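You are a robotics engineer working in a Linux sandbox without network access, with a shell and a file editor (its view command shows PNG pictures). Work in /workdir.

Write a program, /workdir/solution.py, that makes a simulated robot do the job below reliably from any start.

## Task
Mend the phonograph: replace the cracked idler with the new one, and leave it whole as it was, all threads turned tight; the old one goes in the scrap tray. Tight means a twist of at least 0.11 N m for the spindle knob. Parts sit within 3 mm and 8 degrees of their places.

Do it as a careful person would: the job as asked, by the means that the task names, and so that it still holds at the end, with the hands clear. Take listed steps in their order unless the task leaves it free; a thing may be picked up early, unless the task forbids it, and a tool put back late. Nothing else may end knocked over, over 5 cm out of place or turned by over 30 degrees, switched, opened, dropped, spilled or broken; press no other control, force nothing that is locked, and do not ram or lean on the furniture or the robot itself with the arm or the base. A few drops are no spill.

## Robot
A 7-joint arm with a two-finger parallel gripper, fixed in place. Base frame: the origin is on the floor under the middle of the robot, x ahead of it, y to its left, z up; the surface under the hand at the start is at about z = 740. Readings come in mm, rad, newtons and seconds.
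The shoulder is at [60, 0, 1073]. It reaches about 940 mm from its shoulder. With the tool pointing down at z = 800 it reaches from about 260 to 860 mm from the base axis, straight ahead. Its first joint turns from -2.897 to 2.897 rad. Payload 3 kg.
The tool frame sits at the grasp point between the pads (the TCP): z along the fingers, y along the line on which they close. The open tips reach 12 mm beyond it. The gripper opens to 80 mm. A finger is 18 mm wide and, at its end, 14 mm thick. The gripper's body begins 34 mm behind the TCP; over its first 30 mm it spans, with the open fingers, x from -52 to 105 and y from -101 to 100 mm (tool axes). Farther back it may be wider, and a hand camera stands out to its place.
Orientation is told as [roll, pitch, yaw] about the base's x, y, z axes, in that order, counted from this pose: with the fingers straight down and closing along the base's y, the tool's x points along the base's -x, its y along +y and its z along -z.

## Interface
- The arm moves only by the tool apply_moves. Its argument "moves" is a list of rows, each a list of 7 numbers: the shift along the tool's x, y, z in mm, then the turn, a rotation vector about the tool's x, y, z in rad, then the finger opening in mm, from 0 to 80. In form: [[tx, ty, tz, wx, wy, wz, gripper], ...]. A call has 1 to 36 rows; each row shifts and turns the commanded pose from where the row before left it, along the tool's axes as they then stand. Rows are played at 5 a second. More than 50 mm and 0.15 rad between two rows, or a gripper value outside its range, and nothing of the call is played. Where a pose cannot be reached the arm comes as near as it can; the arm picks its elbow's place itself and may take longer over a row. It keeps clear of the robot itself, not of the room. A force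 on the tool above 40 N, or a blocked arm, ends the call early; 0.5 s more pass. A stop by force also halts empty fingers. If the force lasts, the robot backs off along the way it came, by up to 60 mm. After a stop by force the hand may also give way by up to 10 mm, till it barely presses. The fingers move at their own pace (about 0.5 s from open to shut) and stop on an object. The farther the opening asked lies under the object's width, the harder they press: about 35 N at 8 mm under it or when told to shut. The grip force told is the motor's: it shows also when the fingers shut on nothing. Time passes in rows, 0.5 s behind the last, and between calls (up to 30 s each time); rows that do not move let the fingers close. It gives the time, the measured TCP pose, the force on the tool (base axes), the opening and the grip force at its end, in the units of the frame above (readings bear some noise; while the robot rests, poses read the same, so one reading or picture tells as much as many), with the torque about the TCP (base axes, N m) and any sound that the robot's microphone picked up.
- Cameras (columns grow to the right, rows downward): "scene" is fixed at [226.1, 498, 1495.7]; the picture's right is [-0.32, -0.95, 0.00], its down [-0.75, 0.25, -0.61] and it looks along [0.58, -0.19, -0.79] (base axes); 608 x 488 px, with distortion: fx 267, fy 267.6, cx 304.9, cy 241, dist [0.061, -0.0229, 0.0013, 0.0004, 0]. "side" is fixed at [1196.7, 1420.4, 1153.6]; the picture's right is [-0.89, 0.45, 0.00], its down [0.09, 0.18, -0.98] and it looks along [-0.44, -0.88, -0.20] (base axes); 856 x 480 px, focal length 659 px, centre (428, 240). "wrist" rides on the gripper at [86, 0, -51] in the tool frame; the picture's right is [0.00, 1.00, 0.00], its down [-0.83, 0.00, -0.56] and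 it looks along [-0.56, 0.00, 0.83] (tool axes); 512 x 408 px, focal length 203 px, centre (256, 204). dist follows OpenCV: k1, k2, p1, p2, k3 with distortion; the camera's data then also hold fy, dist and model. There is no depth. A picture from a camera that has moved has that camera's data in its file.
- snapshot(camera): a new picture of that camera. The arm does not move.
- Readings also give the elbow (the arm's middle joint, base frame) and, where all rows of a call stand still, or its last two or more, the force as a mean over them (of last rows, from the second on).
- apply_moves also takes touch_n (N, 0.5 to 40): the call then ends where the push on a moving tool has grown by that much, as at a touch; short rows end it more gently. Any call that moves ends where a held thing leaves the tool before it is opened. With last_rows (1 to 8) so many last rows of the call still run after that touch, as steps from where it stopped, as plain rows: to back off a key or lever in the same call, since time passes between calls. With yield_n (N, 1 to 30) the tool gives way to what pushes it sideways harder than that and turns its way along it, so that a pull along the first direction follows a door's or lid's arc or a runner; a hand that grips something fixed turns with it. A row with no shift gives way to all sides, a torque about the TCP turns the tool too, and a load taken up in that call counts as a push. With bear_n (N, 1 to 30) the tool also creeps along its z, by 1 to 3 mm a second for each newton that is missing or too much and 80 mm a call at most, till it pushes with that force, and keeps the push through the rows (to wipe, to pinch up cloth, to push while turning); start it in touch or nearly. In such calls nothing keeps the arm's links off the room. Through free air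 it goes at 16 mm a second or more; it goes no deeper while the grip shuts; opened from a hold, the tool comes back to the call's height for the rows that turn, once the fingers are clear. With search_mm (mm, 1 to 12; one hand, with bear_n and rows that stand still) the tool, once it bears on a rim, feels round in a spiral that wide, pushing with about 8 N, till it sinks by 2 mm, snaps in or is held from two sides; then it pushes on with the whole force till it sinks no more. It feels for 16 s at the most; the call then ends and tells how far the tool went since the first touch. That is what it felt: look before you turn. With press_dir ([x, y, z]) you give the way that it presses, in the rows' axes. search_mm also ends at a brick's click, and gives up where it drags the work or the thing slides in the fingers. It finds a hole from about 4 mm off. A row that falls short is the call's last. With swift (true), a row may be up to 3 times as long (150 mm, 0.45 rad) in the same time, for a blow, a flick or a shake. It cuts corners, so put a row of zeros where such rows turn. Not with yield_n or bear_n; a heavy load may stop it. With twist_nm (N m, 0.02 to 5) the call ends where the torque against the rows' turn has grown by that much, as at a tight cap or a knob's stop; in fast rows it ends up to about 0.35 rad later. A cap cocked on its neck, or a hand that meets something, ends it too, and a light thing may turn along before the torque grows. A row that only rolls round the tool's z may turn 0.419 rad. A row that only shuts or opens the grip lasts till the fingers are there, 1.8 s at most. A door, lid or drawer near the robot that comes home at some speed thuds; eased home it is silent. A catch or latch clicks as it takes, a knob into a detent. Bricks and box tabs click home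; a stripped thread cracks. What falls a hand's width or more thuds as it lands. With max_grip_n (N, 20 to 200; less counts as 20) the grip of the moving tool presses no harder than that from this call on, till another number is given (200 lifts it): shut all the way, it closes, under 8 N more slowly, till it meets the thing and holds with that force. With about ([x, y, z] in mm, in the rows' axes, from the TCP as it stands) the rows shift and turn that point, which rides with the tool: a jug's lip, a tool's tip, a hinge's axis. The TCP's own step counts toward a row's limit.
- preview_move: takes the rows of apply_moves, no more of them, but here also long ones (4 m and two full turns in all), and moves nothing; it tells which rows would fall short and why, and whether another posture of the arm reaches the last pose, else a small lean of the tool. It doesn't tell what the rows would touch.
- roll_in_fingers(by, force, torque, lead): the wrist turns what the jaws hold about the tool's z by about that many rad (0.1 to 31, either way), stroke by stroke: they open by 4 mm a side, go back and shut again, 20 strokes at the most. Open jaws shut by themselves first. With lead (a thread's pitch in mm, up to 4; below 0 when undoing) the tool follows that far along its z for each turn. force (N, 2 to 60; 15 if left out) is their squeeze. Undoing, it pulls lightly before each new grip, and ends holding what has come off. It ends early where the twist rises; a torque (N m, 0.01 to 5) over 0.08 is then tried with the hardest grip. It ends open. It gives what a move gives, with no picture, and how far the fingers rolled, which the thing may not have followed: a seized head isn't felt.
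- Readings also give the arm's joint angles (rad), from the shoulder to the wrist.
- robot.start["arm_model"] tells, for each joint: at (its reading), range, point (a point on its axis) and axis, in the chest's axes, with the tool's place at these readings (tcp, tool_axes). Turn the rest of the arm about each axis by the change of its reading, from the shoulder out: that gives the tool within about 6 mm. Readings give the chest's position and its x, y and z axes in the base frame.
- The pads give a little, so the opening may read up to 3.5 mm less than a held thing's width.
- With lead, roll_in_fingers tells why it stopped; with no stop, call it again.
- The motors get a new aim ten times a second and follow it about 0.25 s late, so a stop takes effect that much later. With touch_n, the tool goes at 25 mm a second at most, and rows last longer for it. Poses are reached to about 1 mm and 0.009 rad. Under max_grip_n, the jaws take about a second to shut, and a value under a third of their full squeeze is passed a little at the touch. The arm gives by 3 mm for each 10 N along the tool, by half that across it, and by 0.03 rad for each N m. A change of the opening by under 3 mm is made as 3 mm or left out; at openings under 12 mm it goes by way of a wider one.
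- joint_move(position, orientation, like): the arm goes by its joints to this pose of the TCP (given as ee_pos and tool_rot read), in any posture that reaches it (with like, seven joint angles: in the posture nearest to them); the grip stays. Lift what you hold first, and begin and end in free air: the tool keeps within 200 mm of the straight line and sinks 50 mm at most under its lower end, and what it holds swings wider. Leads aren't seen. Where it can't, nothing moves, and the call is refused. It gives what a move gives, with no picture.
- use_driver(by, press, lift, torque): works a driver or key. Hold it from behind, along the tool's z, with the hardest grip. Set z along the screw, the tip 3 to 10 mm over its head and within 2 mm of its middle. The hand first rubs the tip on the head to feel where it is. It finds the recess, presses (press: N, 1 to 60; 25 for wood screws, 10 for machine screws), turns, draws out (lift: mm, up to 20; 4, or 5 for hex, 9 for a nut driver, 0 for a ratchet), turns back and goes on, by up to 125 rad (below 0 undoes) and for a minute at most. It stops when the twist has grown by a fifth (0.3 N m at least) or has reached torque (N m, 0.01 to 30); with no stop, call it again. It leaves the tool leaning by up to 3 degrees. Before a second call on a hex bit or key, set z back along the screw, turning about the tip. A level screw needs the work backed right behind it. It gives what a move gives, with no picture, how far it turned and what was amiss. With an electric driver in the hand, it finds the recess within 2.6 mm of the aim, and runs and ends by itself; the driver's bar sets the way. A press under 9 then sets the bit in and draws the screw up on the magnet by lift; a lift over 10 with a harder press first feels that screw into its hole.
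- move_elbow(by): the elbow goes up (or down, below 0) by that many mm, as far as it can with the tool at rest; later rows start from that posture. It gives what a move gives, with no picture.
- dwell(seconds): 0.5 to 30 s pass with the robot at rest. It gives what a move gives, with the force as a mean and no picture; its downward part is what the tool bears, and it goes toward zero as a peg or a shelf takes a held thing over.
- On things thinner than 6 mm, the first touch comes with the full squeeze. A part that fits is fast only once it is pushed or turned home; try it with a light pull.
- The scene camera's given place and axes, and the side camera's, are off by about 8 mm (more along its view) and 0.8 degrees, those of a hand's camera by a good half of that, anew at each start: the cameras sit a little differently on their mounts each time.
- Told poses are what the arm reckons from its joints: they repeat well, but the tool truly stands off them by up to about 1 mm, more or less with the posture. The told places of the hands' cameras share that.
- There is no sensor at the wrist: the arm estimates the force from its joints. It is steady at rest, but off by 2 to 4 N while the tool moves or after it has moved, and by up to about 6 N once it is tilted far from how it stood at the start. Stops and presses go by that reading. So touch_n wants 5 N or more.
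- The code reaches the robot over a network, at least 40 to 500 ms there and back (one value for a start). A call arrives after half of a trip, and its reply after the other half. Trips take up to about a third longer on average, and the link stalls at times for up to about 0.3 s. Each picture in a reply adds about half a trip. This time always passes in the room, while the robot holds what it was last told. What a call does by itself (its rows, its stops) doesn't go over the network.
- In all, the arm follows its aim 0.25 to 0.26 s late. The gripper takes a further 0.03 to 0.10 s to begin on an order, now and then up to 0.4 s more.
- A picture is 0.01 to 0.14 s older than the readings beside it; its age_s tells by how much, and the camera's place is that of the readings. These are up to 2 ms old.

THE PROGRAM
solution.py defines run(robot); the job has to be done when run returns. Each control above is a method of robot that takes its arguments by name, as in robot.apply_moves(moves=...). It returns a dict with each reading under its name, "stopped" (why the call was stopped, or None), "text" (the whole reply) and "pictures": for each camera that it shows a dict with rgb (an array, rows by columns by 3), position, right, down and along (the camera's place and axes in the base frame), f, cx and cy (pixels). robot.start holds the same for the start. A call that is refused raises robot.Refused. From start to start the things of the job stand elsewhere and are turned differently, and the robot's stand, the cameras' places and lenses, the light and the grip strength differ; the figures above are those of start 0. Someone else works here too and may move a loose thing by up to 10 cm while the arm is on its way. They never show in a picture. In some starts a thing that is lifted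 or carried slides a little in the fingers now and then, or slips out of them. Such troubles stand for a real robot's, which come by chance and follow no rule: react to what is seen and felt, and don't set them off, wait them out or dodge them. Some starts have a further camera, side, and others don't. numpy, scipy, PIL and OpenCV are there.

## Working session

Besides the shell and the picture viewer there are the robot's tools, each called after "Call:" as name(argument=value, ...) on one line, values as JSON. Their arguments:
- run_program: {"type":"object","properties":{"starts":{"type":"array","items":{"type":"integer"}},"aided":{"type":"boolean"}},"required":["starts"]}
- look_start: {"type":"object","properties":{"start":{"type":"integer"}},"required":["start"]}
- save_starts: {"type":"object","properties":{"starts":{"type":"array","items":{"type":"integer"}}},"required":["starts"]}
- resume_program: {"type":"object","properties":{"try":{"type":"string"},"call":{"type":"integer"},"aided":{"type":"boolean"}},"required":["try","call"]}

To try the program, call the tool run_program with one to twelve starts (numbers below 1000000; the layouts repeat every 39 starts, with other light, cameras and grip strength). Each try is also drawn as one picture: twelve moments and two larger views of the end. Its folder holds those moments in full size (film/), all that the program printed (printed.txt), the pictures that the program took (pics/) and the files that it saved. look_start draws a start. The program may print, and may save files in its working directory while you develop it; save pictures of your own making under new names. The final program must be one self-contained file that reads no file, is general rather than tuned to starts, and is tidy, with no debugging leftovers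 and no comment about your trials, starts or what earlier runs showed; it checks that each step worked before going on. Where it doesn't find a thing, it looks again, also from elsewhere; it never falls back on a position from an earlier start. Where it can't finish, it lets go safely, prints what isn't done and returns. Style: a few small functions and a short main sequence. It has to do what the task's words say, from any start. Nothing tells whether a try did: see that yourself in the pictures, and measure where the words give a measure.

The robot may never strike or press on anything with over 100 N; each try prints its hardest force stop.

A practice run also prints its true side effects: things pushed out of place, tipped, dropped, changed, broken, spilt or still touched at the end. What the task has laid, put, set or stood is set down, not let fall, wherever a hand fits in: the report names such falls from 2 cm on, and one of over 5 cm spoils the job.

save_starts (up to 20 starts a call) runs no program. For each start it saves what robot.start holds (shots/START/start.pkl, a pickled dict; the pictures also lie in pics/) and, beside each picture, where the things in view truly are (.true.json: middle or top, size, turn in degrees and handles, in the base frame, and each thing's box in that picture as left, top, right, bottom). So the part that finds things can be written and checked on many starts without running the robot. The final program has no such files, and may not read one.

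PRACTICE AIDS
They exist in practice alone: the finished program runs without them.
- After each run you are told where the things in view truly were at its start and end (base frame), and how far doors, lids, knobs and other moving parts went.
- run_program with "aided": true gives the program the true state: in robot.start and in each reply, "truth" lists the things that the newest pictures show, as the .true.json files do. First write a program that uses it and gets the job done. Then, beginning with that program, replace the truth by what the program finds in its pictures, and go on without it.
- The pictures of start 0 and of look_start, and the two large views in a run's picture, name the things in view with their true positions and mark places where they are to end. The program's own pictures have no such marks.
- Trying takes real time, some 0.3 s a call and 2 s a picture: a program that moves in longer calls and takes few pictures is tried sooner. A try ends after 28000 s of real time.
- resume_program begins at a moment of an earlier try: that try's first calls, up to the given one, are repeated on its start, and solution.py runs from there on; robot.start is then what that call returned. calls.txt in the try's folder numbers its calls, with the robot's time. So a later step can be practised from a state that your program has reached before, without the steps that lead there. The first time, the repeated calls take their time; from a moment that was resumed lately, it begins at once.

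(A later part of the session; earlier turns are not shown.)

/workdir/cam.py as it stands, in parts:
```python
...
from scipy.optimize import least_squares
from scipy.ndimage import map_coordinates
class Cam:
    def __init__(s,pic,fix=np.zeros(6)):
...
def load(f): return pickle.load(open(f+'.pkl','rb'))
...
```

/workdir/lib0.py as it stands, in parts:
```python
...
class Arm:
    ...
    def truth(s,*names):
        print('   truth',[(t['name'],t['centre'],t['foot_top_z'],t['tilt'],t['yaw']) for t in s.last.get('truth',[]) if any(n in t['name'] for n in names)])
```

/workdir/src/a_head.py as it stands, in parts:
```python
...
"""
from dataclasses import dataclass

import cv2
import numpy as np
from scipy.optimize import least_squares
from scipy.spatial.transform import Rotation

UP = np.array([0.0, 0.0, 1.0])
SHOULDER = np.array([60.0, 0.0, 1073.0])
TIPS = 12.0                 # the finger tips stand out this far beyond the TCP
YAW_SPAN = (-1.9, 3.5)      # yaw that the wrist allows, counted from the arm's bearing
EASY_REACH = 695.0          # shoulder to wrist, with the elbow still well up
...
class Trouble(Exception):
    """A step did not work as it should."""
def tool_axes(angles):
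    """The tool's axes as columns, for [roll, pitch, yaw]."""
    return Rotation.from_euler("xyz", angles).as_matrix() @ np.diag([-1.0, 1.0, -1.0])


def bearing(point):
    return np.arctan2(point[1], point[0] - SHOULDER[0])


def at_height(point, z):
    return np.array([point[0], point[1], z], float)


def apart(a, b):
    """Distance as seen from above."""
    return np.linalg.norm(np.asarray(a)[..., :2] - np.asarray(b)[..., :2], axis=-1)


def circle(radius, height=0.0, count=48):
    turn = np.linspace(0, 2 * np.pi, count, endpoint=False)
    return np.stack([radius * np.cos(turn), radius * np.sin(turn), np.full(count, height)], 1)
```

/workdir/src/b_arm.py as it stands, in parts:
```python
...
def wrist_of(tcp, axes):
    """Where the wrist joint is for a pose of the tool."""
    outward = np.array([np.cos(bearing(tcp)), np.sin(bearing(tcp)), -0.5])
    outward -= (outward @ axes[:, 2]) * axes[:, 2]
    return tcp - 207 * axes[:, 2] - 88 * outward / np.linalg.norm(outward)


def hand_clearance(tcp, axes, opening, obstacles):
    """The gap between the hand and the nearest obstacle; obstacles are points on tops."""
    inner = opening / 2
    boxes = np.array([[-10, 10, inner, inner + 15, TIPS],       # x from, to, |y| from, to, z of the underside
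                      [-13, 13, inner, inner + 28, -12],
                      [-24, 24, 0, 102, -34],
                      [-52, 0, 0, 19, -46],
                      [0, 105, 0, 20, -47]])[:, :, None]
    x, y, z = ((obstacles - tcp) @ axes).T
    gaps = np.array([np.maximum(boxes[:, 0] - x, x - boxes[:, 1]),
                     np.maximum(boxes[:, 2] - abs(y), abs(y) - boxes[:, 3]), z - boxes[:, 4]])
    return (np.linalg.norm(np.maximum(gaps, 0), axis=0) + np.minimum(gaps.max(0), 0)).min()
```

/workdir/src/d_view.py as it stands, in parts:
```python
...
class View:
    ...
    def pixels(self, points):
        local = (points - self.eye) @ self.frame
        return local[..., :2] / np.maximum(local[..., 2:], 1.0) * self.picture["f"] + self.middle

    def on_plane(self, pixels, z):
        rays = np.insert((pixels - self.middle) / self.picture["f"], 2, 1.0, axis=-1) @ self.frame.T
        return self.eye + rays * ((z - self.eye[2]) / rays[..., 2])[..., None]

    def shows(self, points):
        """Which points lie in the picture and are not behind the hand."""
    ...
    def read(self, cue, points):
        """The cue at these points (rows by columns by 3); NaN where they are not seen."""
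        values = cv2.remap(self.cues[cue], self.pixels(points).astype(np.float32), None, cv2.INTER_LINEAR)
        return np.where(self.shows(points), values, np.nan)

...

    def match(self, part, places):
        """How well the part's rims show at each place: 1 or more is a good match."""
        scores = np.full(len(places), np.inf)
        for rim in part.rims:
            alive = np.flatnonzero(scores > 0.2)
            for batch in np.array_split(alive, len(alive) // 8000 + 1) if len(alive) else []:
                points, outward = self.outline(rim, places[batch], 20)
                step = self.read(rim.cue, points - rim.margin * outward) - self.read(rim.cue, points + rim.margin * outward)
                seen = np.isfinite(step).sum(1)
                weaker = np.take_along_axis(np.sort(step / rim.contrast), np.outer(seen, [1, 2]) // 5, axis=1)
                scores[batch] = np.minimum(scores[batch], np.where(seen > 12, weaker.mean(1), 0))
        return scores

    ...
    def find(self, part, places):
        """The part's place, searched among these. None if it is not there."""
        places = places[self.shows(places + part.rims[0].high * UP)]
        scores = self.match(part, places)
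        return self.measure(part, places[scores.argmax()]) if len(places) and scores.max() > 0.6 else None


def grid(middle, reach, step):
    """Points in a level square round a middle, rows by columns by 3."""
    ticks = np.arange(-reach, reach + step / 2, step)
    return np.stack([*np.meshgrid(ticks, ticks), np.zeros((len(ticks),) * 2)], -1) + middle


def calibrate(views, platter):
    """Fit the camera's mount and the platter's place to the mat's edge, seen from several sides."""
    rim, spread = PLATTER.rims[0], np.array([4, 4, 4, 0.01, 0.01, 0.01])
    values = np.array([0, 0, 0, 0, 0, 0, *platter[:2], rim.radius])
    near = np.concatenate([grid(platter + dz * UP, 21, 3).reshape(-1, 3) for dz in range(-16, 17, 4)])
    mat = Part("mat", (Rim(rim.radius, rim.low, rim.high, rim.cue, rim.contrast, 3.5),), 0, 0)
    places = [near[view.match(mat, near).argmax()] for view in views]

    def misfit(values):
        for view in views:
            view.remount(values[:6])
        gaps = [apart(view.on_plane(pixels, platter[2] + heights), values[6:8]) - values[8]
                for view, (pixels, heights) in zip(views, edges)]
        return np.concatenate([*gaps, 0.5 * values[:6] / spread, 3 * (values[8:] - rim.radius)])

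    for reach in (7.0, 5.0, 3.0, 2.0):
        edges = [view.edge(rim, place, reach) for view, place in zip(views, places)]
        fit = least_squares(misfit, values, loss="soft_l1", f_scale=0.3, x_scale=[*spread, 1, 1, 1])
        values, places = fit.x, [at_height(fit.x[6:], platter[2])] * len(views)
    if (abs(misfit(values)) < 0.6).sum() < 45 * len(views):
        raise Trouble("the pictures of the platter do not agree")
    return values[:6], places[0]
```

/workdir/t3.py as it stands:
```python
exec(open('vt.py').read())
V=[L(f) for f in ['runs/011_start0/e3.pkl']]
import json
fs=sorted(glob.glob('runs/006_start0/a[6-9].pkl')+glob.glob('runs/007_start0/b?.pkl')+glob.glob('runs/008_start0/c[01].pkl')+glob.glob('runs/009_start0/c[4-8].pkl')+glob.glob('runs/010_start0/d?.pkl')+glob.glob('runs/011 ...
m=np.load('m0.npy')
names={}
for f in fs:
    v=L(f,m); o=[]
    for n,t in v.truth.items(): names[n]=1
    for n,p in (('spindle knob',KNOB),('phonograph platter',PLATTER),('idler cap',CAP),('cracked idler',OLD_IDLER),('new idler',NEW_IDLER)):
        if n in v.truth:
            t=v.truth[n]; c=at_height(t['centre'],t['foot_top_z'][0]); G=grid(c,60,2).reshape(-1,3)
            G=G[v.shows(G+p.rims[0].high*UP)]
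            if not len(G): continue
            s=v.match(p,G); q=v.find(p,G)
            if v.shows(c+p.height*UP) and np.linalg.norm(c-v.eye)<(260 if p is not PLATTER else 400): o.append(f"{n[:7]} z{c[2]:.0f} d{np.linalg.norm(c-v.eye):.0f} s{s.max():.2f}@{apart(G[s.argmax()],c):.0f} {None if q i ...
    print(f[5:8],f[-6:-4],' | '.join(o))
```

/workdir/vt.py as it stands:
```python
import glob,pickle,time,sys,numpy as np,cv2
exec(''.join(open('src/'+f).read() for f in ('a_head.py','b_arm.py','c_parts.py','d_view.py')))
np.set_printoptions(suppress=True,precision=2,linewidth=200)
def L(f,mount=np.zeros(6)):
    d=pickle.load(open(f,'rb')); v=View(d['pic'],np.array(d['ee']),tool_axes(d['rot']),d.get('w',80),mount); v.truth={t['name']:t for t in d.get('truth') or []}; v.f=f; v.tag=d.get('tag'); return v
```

View /tmp/m.png

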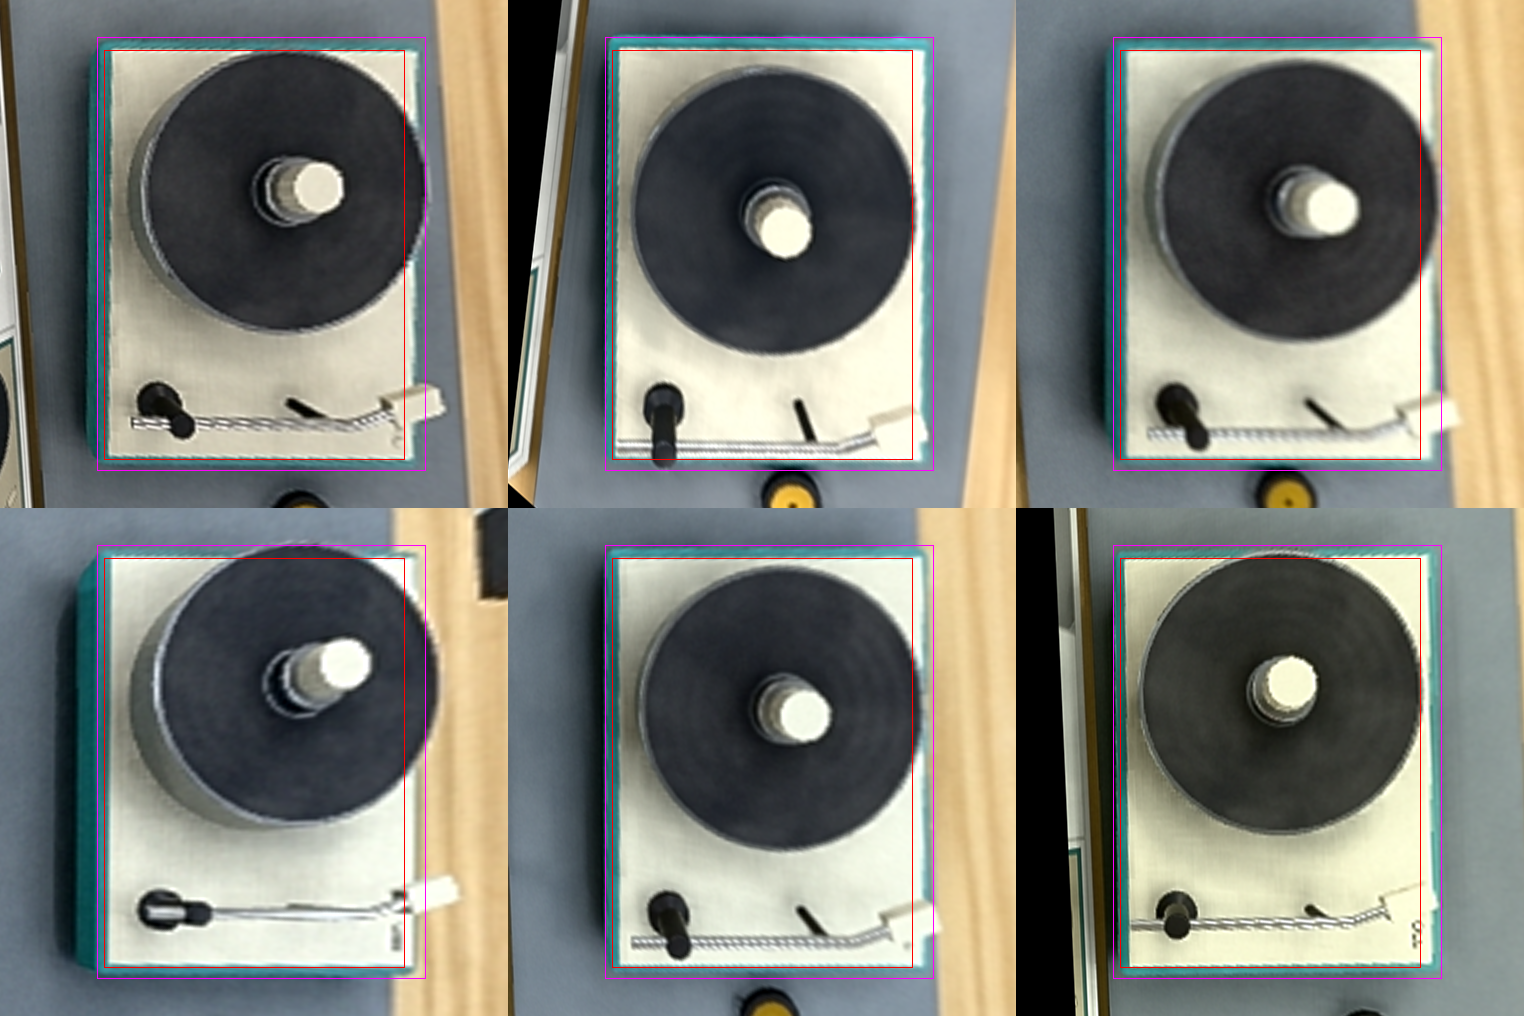

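View /tmp/m2.png

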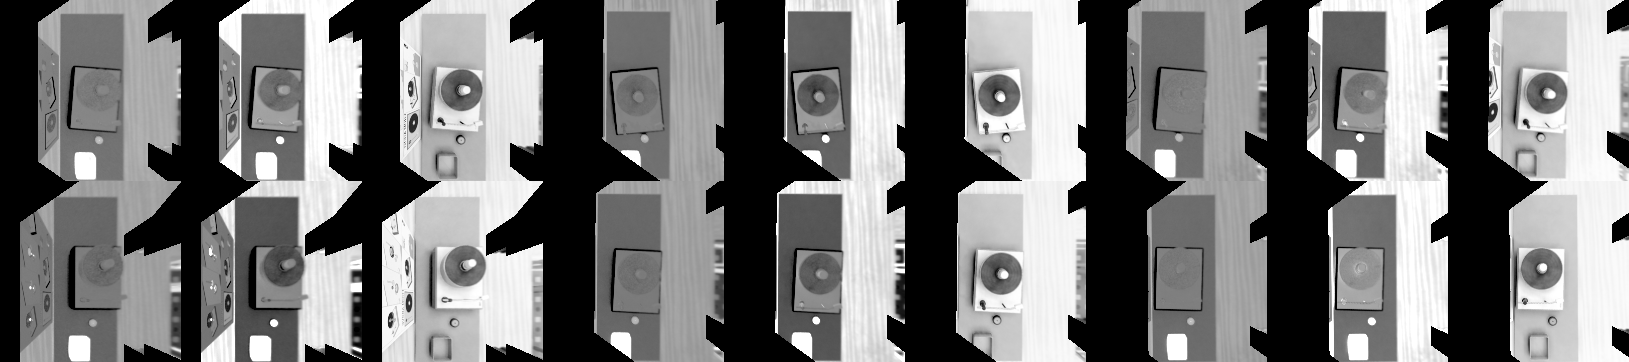

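```bash
cd /workdir; python - <<'E'
s=open('src/a_head.py').read()
s=s.replace("from dataclasses import dataclass\n","from contextlib import suppress\nfrom dataclasses import dataclass\n")
s=s.replace("from scipy.spatial.transform","from scipy.spatial import KDTree\nfrom scipy.spatial.transform")
s=s.rstrip()+'''


def grid(middle, reach, step):
    """Points in a level square round a middle."""
    ticks = np.arange(-reach, reach + step / 2, step)
    return np.stack([*np.meshgrid(ticks, ticks), np.zeros((len(ticks),) * 2)], -1).reshape(-1, 3) + middle


def line(corners):
    """Points along a line through these corners."""
    return np.concatenate([np.linspace(a, b, int(apart(a, b) / 4) + 2) for a, b in zip(corners, corners[1:])])


@dataclass
class Box:
    """A level rectangle."""
    middle: np.ndarray
    yaw: float
    half: np.ndarray

    @classmethod
    def around(cls, points, z):
        middle, size, degrees = cv2.minAreaRect(points[:, :2].astype(np.float32))
        return cls(at_height(middle, z), np.radians(degrees), np.array(size) / 2)

    def depth(self, points):
        """How far inside the points lie."""
        local = Rotation.from_euler("z", -self.yaw).apply(points - self.middle)
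        return (self.half - abs(local[..., :2])).min(-1)

    def outline(self):
        x, y = self.half
        corners = [(-x, -y, 0), (x, -y, 0), (x, y, 0), (-x, y, 0), (-x, -y, 0)]
        return self.middle + Rotation.from_euler("z", self.yaw).apply(line(corners))


'''
open('src/a_head.py','w').write(s)

s=open('src/b_arm.py').read()
s=s.replace('''    boxes = np.array([[-10, 10, inner, inner + 15, TIPS],       # x from, to, |y| from, to, z of the underside
                      [-13, 13, inner, inner + 28, -12],
''','''    boxes = np.array([[-9, 9, inner, inner + 14, TIPS],         # x from, to, |y| from, to, z of the underside
                      [-9, 9, inner, inner + 20, -3],
                      [-10, 10, inner, inner + 26, -11],
''')
open('src/b_arm.py','w').write(s.rstrip()+'\n\n\n')

s=open('src/d_view.py').read()
a=s.index("def grid("); b=s.index("def calibrate")
s=s[:a]+s[b:]
s=s.replace("grid(platter + dz * UP, 21, 3).reshape(-1, 3)","grid(platter + dz * UP, 21, 3)")
s=s.replace('''    mat = Part("mat", (Rim(rim.radius, rim.low, rim.high, rim.cue, rim.contrast, 3.5),), 0, 0)
    places = [near[view.match(mat, near).argmax()] for view in views]
''','''    places = [near[view.match([replace(rim, margin=3.5)], near).argmax()] for view in views]
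''')
s=s.replace("def match(self, part, places):","def match(self, rims, places):").replace("for rim in part.rims:","for rim in rims:").replace("How well the part's rims show","How well the rims show").replace("self.match(part, places)","self.match(part.rims, places)")
s=s.replace('''                seen = np.isfinite(step).sum(1)
                weaker = np.take_along_axis(np.sort(step / rim.contrast),''','''                step, seen = abs(step) if rim.either_way else step, np.isfinite(step).sum(1)
                weaker = np.take_along_axis(np.sort(step / rim.contrast),''')
s=s.replace('''        """The cue at these points (rows by columns by 3); NaN where they are not seen."""
        values = cv2.remap(self.cues[cue], self.pixels(points).astype(np.float32), None, cv2.INTER_LINEAR)
''','''        """The cue at these points; NaN where they are not seen."""
        values = map_coordinates(self.cues[cue], np.moveaxis(self.pixels(points), -1, 0)[::-1], order=1)
''')
open('src/d_view.py','w').write(s.rstrip()+'\n\n\n')
s=open('src/a_head.py').read()
s=s.replace("import dataclass\n","import dataclass, replace\n").replace("from scipy.optimize","from scipy.ndimage import map_coordinates\nfrom scipy.optimize")
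open('src/a_head.py','w').write(s)
E
cat > src/c_parts.py <<'E'
# ---------------------------------------------------------------- the parts

@dataclass(frozen=True)
class Rim:
    """A round edge of a part, across which a colour cue changes by about `contrast` (inside minus outside)."""
    radius: float
    low: float
    high: float
    cue: str
    contrast: float
    margin: float = 3.0
    either_way: bool = False


@dataclass(frozen=True)
class Part:
    name: str
    rims: tuple             # the first one is used for measuring
    tops: tuple             # radius and height of its steps, the widest first
    width: float            # what the grip reads on it
    hold: float             # finger tips above its underside
    seat: tuple             # its place in the phonograph
    shaft: float            # how far its shaft stands out above the seat
    slack: float            # up to this height above the seat it has found the shaft

    @property
    def radius(self):
        return self.tops[0][0]


# Places in the phonograph count from where the spindle meets the deck; y runs toward the tone arm.
KNOB = Part("spindle knob", (Rim(13.2, 16, 16, "light", 0.25),), ((14, 16),), 27.0, 3.3, (0, 0, 47.4), 9.6, 7.9)
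PLATTER = Part("platter", (Rim(83.5, 30.5, 30.5, "light", -0.4, 6), Rim(19, 43, 43, "light", 0.5, 7)),
               ((87.5, 30.5), (60, 30.5), (19, 43)), 37.6, 33.0, (0, 0, 4), 53, 6)
CAP = Part("idler cap", (Rim(6.6, 0, 10, "red", 0.3),), ((7.5, 10),), 14.0, 1.0, (42, 42, 13.7), 6.7, 4.8)
OLD_IDLER = Part("cracked idler", (Rim(14.8, 9, 9, "light", -0.25), Rim(22, 0, 9, "red", 0.1, either_way=True)),
                 ((22, 9),), 42.3, 1.5, (42, 42, 4), 16.2, 6)
NEW_IDLER = replace(OLD_IDLER, name="new idler", rims=(Rim(14.9, 9, 9, "light", 0.6), Rim(22, 0, 9, "light", -0.3)))

CASE_MIDDLE, CASE_HALF, CASE_BORDER = np.array([5.0, 40.0, 0.0]), np.array([110.0, 145.0]), 8.0
FITTINGS = np.concatenate([circle(4, 57, 8), circle(3, 20, 8) + [42, 42, 0], circle(3, 12, 8) + [17, 52, 0],
                           circle(10, 46, 16) + [-62, 141, 0],
                           line([(-92, 136, 42), (60, 130, 42), (92, 110, 42), (98, 130, 42), (45, 146, 42),
                                 (-92, 146, 42)])])
BOARD, TABLE, TRAY_FLOOR, TRAY_RIM = -40.0, -49.0, -36.0, -16.0     # heights from the deck
TRAY_HALF = np.array([45.0, 55.0])
PITCH, THREAD = 1.0, 6.3                                            # the knob's thread and its length
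TIGHT = 0.2                                                         # N m, well over the 0.11 asked for


E
cat > src/e_bench.py <<'E'
def find_case_yaw(view, origin):
    """The turn about the spindle at which the light deck best fits inside its darker border."""
    inner, outer = (Box(CASE_MIDDLE, 0.0, CASE_HALF - CASE_BORDER + grow) for grow in (-4, 4))

    def contrast(yaw):
        turn = Rotation.from_euler("z", yaw)
        lights = [view.read("light", origin + turn.apply(box.outline())) for box in (inner, outer)]
        return np.nanmean(lights[0]) - np.nanmean(lights[1])

    return max(np.arange(-np.pi, np.pi, 0.008), key=contrast)


def find_board(view, case):
    """The board that the case stands on, and the points within it where something else shows."""
    points = grid(case.middle + BOARD * UP, 500, 5)
    colours = np.stack([view.read("red", points), view.read("warm", points)], 1)
    outside = -case.depth(points)
    bare = (abs(colours - np.nanmedian(colours[(outside > 15) & (outside < 90)], axis=0)) < [0.04, 0.07]).all(1)
    side = int(np.sqrt(len(points)))
    mask = cv2.morphologyEx((bare | (outside < 30)).reshape(side, side).astype(np.uint8), cv2.MORPH_OPEN, np.ones((5, 5)))
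    labels = cv2.connectedComponents(mask)[1].ravel()
    board = Box.around(points[bare & (outside > 0) & (labels == labels[len(points) // 2])], points[0, 2])
    return board, points[~bare & (outside > 30) & (board.depth(points) > 15)]


def find_tray(view, board):
    """The rim of the red tray, if it shows whole."""
    rim = board.middle[2] - BOARD + TRAY_RIM
    blobs = cv2.findContours((view.cues["red"] > 0.35).astype(np.uint8), cv2.RETR_EXTERNAL, cv2.CHAIN_APPROX_SIMPLE)[0]
    for blob in sorted(blobs, key=cv2.contourArea, reverse=True)[:5]:
        hulls = [view.on_plane(cv2.convexHull(blob)[:, 0], z)[:, :2].astype(np.float32) for z in (rim, board.middle[2])]
        area, shared = cv2.intersectConvexConvex(*hulls)
        tray = Box.around(shared[:, 0], rim) if area > 0 else None
        if tray and abs(np.sort(tray.half) - TRAY_HALF).max() < 5 and board.depth(tray.middle) > -150:
            return tray
    return None


# ---------------------------------------------------------------- the bench

class Bench:
    """Where things are, as far as they have been seen, and where the hand fits among them."""

    def __init__(self, view, platter):
        origin = platter - PLATTER.seat
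        yaw = find_case_yaw(view, origin)
        turn = Rotation.from_euler("z", yaw)
        self.case = Box(origin + turn.apply(CASE_MIDDLE), yaw, CASE_HALF)
        self.fittings = np.concatenate([origin + turn.apply(FITTINGS), self.case.outline()])
        self.board, self.clutter = find_board(view, self.case)
        self.tray = None
        self.places = {part: origin + turn.apply(part.seat) for part in (KNOB, PLATTER, CAP, OLD_IDLER)}
        self.seats = {**self.places, NEW_IDLER: self.places[OLD_IDLER]}
        self.near_edge = self.board.outline()[:, 0].min()       # the leaflet stands on this side

    def mounted(self, part):
        place, seat = self.places[part], self.seats[part]
        return apart(place, seat) < 4 and place[2] > seat[2] - 1

    def obstacles(self, but=None):
        """Points on the tops of all things."""
        tops = [circle(*top) + place for part, place in self.places.items() if part is not but for top in part.tops]
        return np.concatenate([self.fittings, *tops] + ([self.tray.outline()] if self.tray else []))

    def resting_places(self, part, middle, reach):
        """The places round a middle where a part could lie: on any flat thing, or on its shaft."""
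        points = grid(middle, reach, part.rims[0].margin * 2 / 3)
        heights = np.where(self.board.depth(points) > 0, BOARD, TABLE)
        heights[self.case.depth(points) > 0] = 0.0
        if self.tray:
            heights[self.tray.depth(points) > 0] = TRAY_FLOOR
        points[:, 2] = self.case.middle[2] + heights
        if part is not PLATTER and PLATTER in self.places:
            points[apart(points, self.places[PLATTER]) < PLATTER.radius, 2] = self.places[PLATTER][2] + PLATTER.tops[0][1]
        lifts = np.arange(0, THREAD + 1, 1.5) if part is KNOB else [0.0]
        on_shaft = [self.seats[part] + lift * UP for lift in lifts]
        if part is not KNOB:
            on_shaft = grid(on_shaft[0], 3, 1.5)
        return np.concatenate([on_shaft, points[apart(points, self.seats[part]) > part.radius + 2]])

    def free_spot(self, part):
        """A clear spot near a part's seat: on the deck for the small inner parts, else on the board."""
        floor = self.board if part in (KNOB, PLATTER) else self.case
        spots = grid(floor.middle, floor.half.max(), 5)
        spots = spots[(floor.depth(spots) > min(part.radius + 25, 70)) & ((self.case.depth(spots) > 0) == (floor is self.case))]
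        gaps = KDTree(np.concatenate([self.obstacles(but=part), self.clutter])[:, :2]).query(spots[:, :2])[0]
        cost = (apart(spots, self.seats[part]) + 10 * np.maximum(0, max(part.radius + 22, 62) - gaps)
                + 5 * np.maximum(0, apart(spots, SHOULDER) - 750) + 5 * np.maximum(0, self.near_edge + 110 - spots[:, 0]))
        if gaps[cost.argmin()] < part.radius + 10:
            raise Trouble(f"there is no room to put the {part.name} down")
        return spots[cost.argmin()]

    def passing_height(self, start, goal, held):
        """The height at which the hand and its load pass over everything between two places."""
        obstacles = self.obstacles()
        gaps = KDTree(line([start, goal])[:, :2]).query(obstacles[:, :2])[0]
        below, wide = (TIPS + held.hold, max(70, held.radius + 15)) if held else (TIPS, 70)
        tops = [obstacles[gaps < reach, 2].max(initial=self.board.middle[2]) for reach in (wide, 125)]
        return max(tops[0] + below, tops[1] - 30) + 12

    def hand_pose(self, part, place, leans, shunned=()):
        """The TCP, yaw and lean with which the hand best holds a part at a place."""
        obstacles, opening = self.obstacles(but=part), part.width + 12
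        obstacles = obstacles[(apart(obstacles, place) > part.radius) & (apart(obstacles, place) < 160)]
        usual = bearing(self.seats[PLATTER])
        options = []
        for lean in leans:
            for yaw in np.unique(np.clip(usual + np.arange(-3, 5, 0.1), *(bearing(place) + np.array(YAW_SPAN)))):
                axes = tool_axes([0, lean, yaw])
                height = TIPS * np.cos(lean) + 9 * np.sin(lean)
                tcp = place + (part.hold + 3) * UP - axes[:, 2] * (height - 3) / np.cos(lean)
                wrist, camera = wrist_of(tcp, axes), tcp + 105 * axes[:, 0]
                faults = np.array([9 - hand_clearance(tcp, axes, opening, obstacles),
                                   0.4 * (np.linalg.norm(wrist - SHOULDER) - EASY_REACH),
                                   0.2 * (self.near_edge - min(wrist[0], camera[0]))])
                cost = (np.maximum(faults, 0) ** 2).sum() + 8 * (lean > 0) + 20 * lean + abs(yaw - usual)
                options.append((cost + sum(30 for other in shunned if abs(yaw - other) < 0.25), yaw, lean, tcp))
        _, yaw, lean, tcp = min(options, key=lambda option: option[0])
        return tcp, yaw, lean


E
python - <<'E'
s=open('/workdir/src/b_arm.py').read()
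s=s.replace("np.minimum(gaps.max(0), 0)).min()","np.minimum(gaps.max(0), 0)).min(initial=np.inf)")
open('/workdir/src/b_arm.py','w').write(s)
s=open('/workdir/vt.py').read().replace("'d_view.py'","'d_view.py','e_bench.py'")
open('/workdir/vt.py','w').write(s)
E
cat > t6.py <<'E'
exec(open('vt.py').read())
M=pickle.load(open('mounts.pkl','rb'))
for s,(m,c) in M.items():
    fs=sorted(glob.glob(f'runs/017_start{s}/v*.pkl')); V=[L(f,m) for f in fs]; v=V[0]
    t=time.time(); b=Bench(v,c); t=time.time()-t
    print(s,round(t,1),'yaw',np.degrees(b.case.yaw).round(1),v.truth['phonograph case']['yaw']-90,'board',b.board.middle-v.truth['project board']['centre'],b.board.half,round(np.degrees(b.board.yaw)),len(b.clutter),(b.clutter[:,1]-c[1]).min() if len(b.clutter) else None)
    T={}
    for w in V: T.update(w.truth)
    print('   tray',[None if (q:=find_tray(w,b.board)) is None else ((q.middle-T['scrap tray']['centre'])[:2].round().tolist(),q.half.round().tolist(),round(np.degrees(q.yaw))) for w in V])
E
python t6.py; sed -i 's/\.reshape(-1,3)//; s/v.match(p,G)/v.match(p.rims,G)/; s/p.height/p.tops[-1][1]/' t3.py; python t3.py
```

```text
3 0.4 yaw 4.3 4.0 board [-0.31 -0.29  5.  ] [412.5 155. ] 90 602 55.26101554684422
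   tray [([-1.0, 0.0], [44.0, 52.0], 0), ([-2.0, 0.0], [44.0, 51.0], 0), None, None, None, None, None, None, None, None, ([-0.0, -1.0], [43.0, 53.0], 0), ([-1.0, 1.0], [44.0, 54.0], 0), ([0.0, 1.0], [44.0, 54.0], 0)]
9 0.4 yaw -5.8 -6.0 board [1.2  1.21 5.  ] [155. 415.] 0 903 204.2866662027954
   tray [None, None, None, None, None, None, None, None, None, None, ([0.0, -1.0], [43.0, 54.0], 0)]
17 0.4 yaw 5.2 5.0 board [4.72 0.89 5.  ] [160.77 412.75] 1 680 215.28806274465737
   tray [([-2.0, -2.0], [51.0, 43.0], 90), None, None, None, None, None, None, None, None, None, ([0.0, -3.0], [42.0, 53.0], 0)]
20 0.4 yaw 0.6 0.0 board [13.46  0.94  5.  ] [412.5 170. ] 90 813 -344.95013044495175
   tray [([-1.0, -2.0], [41.0, 52.0], 1), None, None, None, None, None, None, None, None, None, ([0.0, -1.0], [53.0, 42.0], 90), ([-2.0, 0.0], [54.0, 44.0], 90), ([-1.0, 1.0], [53.0, 43.0], 90)]
24 0.4 yaw 2.9 3.0 board [ 0.43 -1.6   5.  ] [159.05 412.55] 0 728 225.20112276016988
   tray [([-4.0, -2.0], [44.0, 50.0], 0), ([-4.0, 2.0], [44.0, 50.0], 0), None, None, None, None, None, None, None, None, ([-2.0, -4.0], [43.0, 51.0], 0), ([-1.0, 0.0], [44.0, 54.0], 0), ([-1.0, 1.0], [43.0, 54.0], 1)]
32 0.4 yaw 1.1 2.0 board [-11.58  -2.08   5.  ] [415.08 166.79] 90 728 -359.91474488203073
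   tray [([1.0, -2.0], [52.0, 43.0], 90), None, None, None, None, None, None, None, None, None, ([1.0, -1.0], [54.0, 42.0], 89), ([-0.0, 0.0], [54.0, 43.0], 89), ([-0.0, 0.0], [54.0, 43.0], 89)]
006 a6 phonogr z749 d126 s1.52@4 [-1.3  1.4]
006 a7 idler c z802 d208 s0.79@2 [-0.6  1.4] | cracked z793 d215 s1.02@3 [-1.   1.4]
006 a8 idler c z802 d147 s0.87@3 [-0.6  1.7] | cracked z793 d154 s1.10@3 [-1.   1.7]
006 a9 idler c z802 d148 s1.14@3 [-1.4  2. ] | cracked z793 d156 s1.06@3 [-1.2  1.8]
007 b0 phonogr z749 d380 s1.31@3 [0.3 2.7] | idler c z802 d143 s0.96@3 [-1.1  1.1] | cracked z793 d150 s1.16@3 [-1.2  1.6]
007 b1 idler c z802 d114 s0.89@3 [-2.1  0.9] | cracked z793 d120 s0.67@4 [-1.6  1.5]
007 b2 idler c z802 d103 s0.70@2 [-2.2  1.2] | cracked z793 d109 s0.20@27 None
007 b3 idler c z820 d103 s0.17@30 None | cracked z793 d122 s1.12@2 [-1.3  1.4]
007 b4 idler c z798 d103 s0.14@60 None | cracked z793 d93 s1.14@4 [-1.7  2.2]
007 b5 idler c z789 d125 s1.35@3 [-1.5  0.9] | cracked z793 d110 s1.11@4 [-1.7  2.1]
007 b6 cracked z793 d122 s1.15@2 [-1.5  1.9]
007 b7 cracked z793 d103 s0.51@4 None
007 b8 cracked z821 d103 s0.27@10 None
007 b9 cracked z849 d105 s0.38@6 None | new idl z749 d224 s2.39@2 [-0.4  1.1]
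008 c0 cracked z847 d109 s0.62@4 [-3.8 -2. ] | new idl z749 d247 s2.08@3 [-1.   1.7]
008 c1 cracked z753 d198 s2.42@0 [-1.7 -0.9] | new idl z749 d172 s1.94@2 [-1.2  0.6]
009 c4 cracked z753 d226 s2.14@2 [-0.7 -0.2] | new idl z849 d107 s1.70@2 [-1.3  0.9]
009 c5 idler c z789 d167 s1.54@3 [-1.9 -0.6] | new idl z789 d125 s1.87@0 [-0.6  1. ]
009 c6 new idl z789 d103 s2.30@0 [-0.5  1.4]
009 c7 new idl z822 d104 s2.37@0 [-0.   1.6]
009 c8 new idl z793 d104 s2.63@0 [-0.4  2. ]
010 d0 phonogr z749 d381 s0.20@69 None | idler c z789 d193 s1.56@2 [-1.2  0.2] | new idl z793 d151 s2.16@0 [-1.1  1.6]
010 d1 idler c z789 d118 s1.70@3 [-1.1  1.3] | new idl z793 d81 s1.76@4 [-1.2  2.6]
010 d2 idler c z789 d103 s1.68@2 [-0.8  1.1] | new idl z793 d60 s1.82@4 [-1.3  2.6]
010 d3 idler c z789 d103 s0.11@58 None | new idl z793 d60 s1.82@4 [-1.3  2.6]
010 d4 idler c z816 d104 s0.14@27 None | new idl z793 d120 s2.96@2 [-0.6  1.5]
010 d5 idler c z804 d104 s0.94@11 [8.9 8.8] | new idl z793 d112 s0.04@57 None
010 d6 idler c z802 d105 s1.06@10 [6.5 9.1] | new idl z793 d110 s0.03@61 None
010 d7 idler c z802 d120 s0.98@2 [-2.3  1.1] | new idl z793 d127 s2.34@0 [-0.5  1.7]
010 d8 phonogr z749 d208 s1.52@4 [-1.   1.1]
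010 d9 phonogr z749 d138 s1.65@3 [-1.6  1.3]
011 e0 phonogr z862 d124 s2.19@3 [-1.   1.4]
011 e1 phonogr z862 d123 s2.15@3 None | idler c z802 d200 s0.13@37 None | new idl z793 d207 s0.17@47 None
011 e2 phonogr z792 d125 s2.23@2 [-0.   1.5]
011 e3 phonogr z793 d174 s2.26@6 [-0.8  1.4] | idler c z802 d194 s0.05@68 None | new idl z793 d200 s0.19@33 None
011 e4 spindle z749 d123 s1.61@2 [-0.9  1.2]
011 e5 spindle z876 d106 s0.66@20 None | phonogr z793 d169 s2.21@6 [-1.   1.6] | idler c z802 d190 s0.10@67 None | new idl z793 d196 s0.17@61 None
011 e6 spindle z845 d106 s2.91@32 [-31.7  -0.4] | phonogr z793 d143 s1.37@7 [-1.2  1.7] | new idl z793 d174 s0.16@20 None
```

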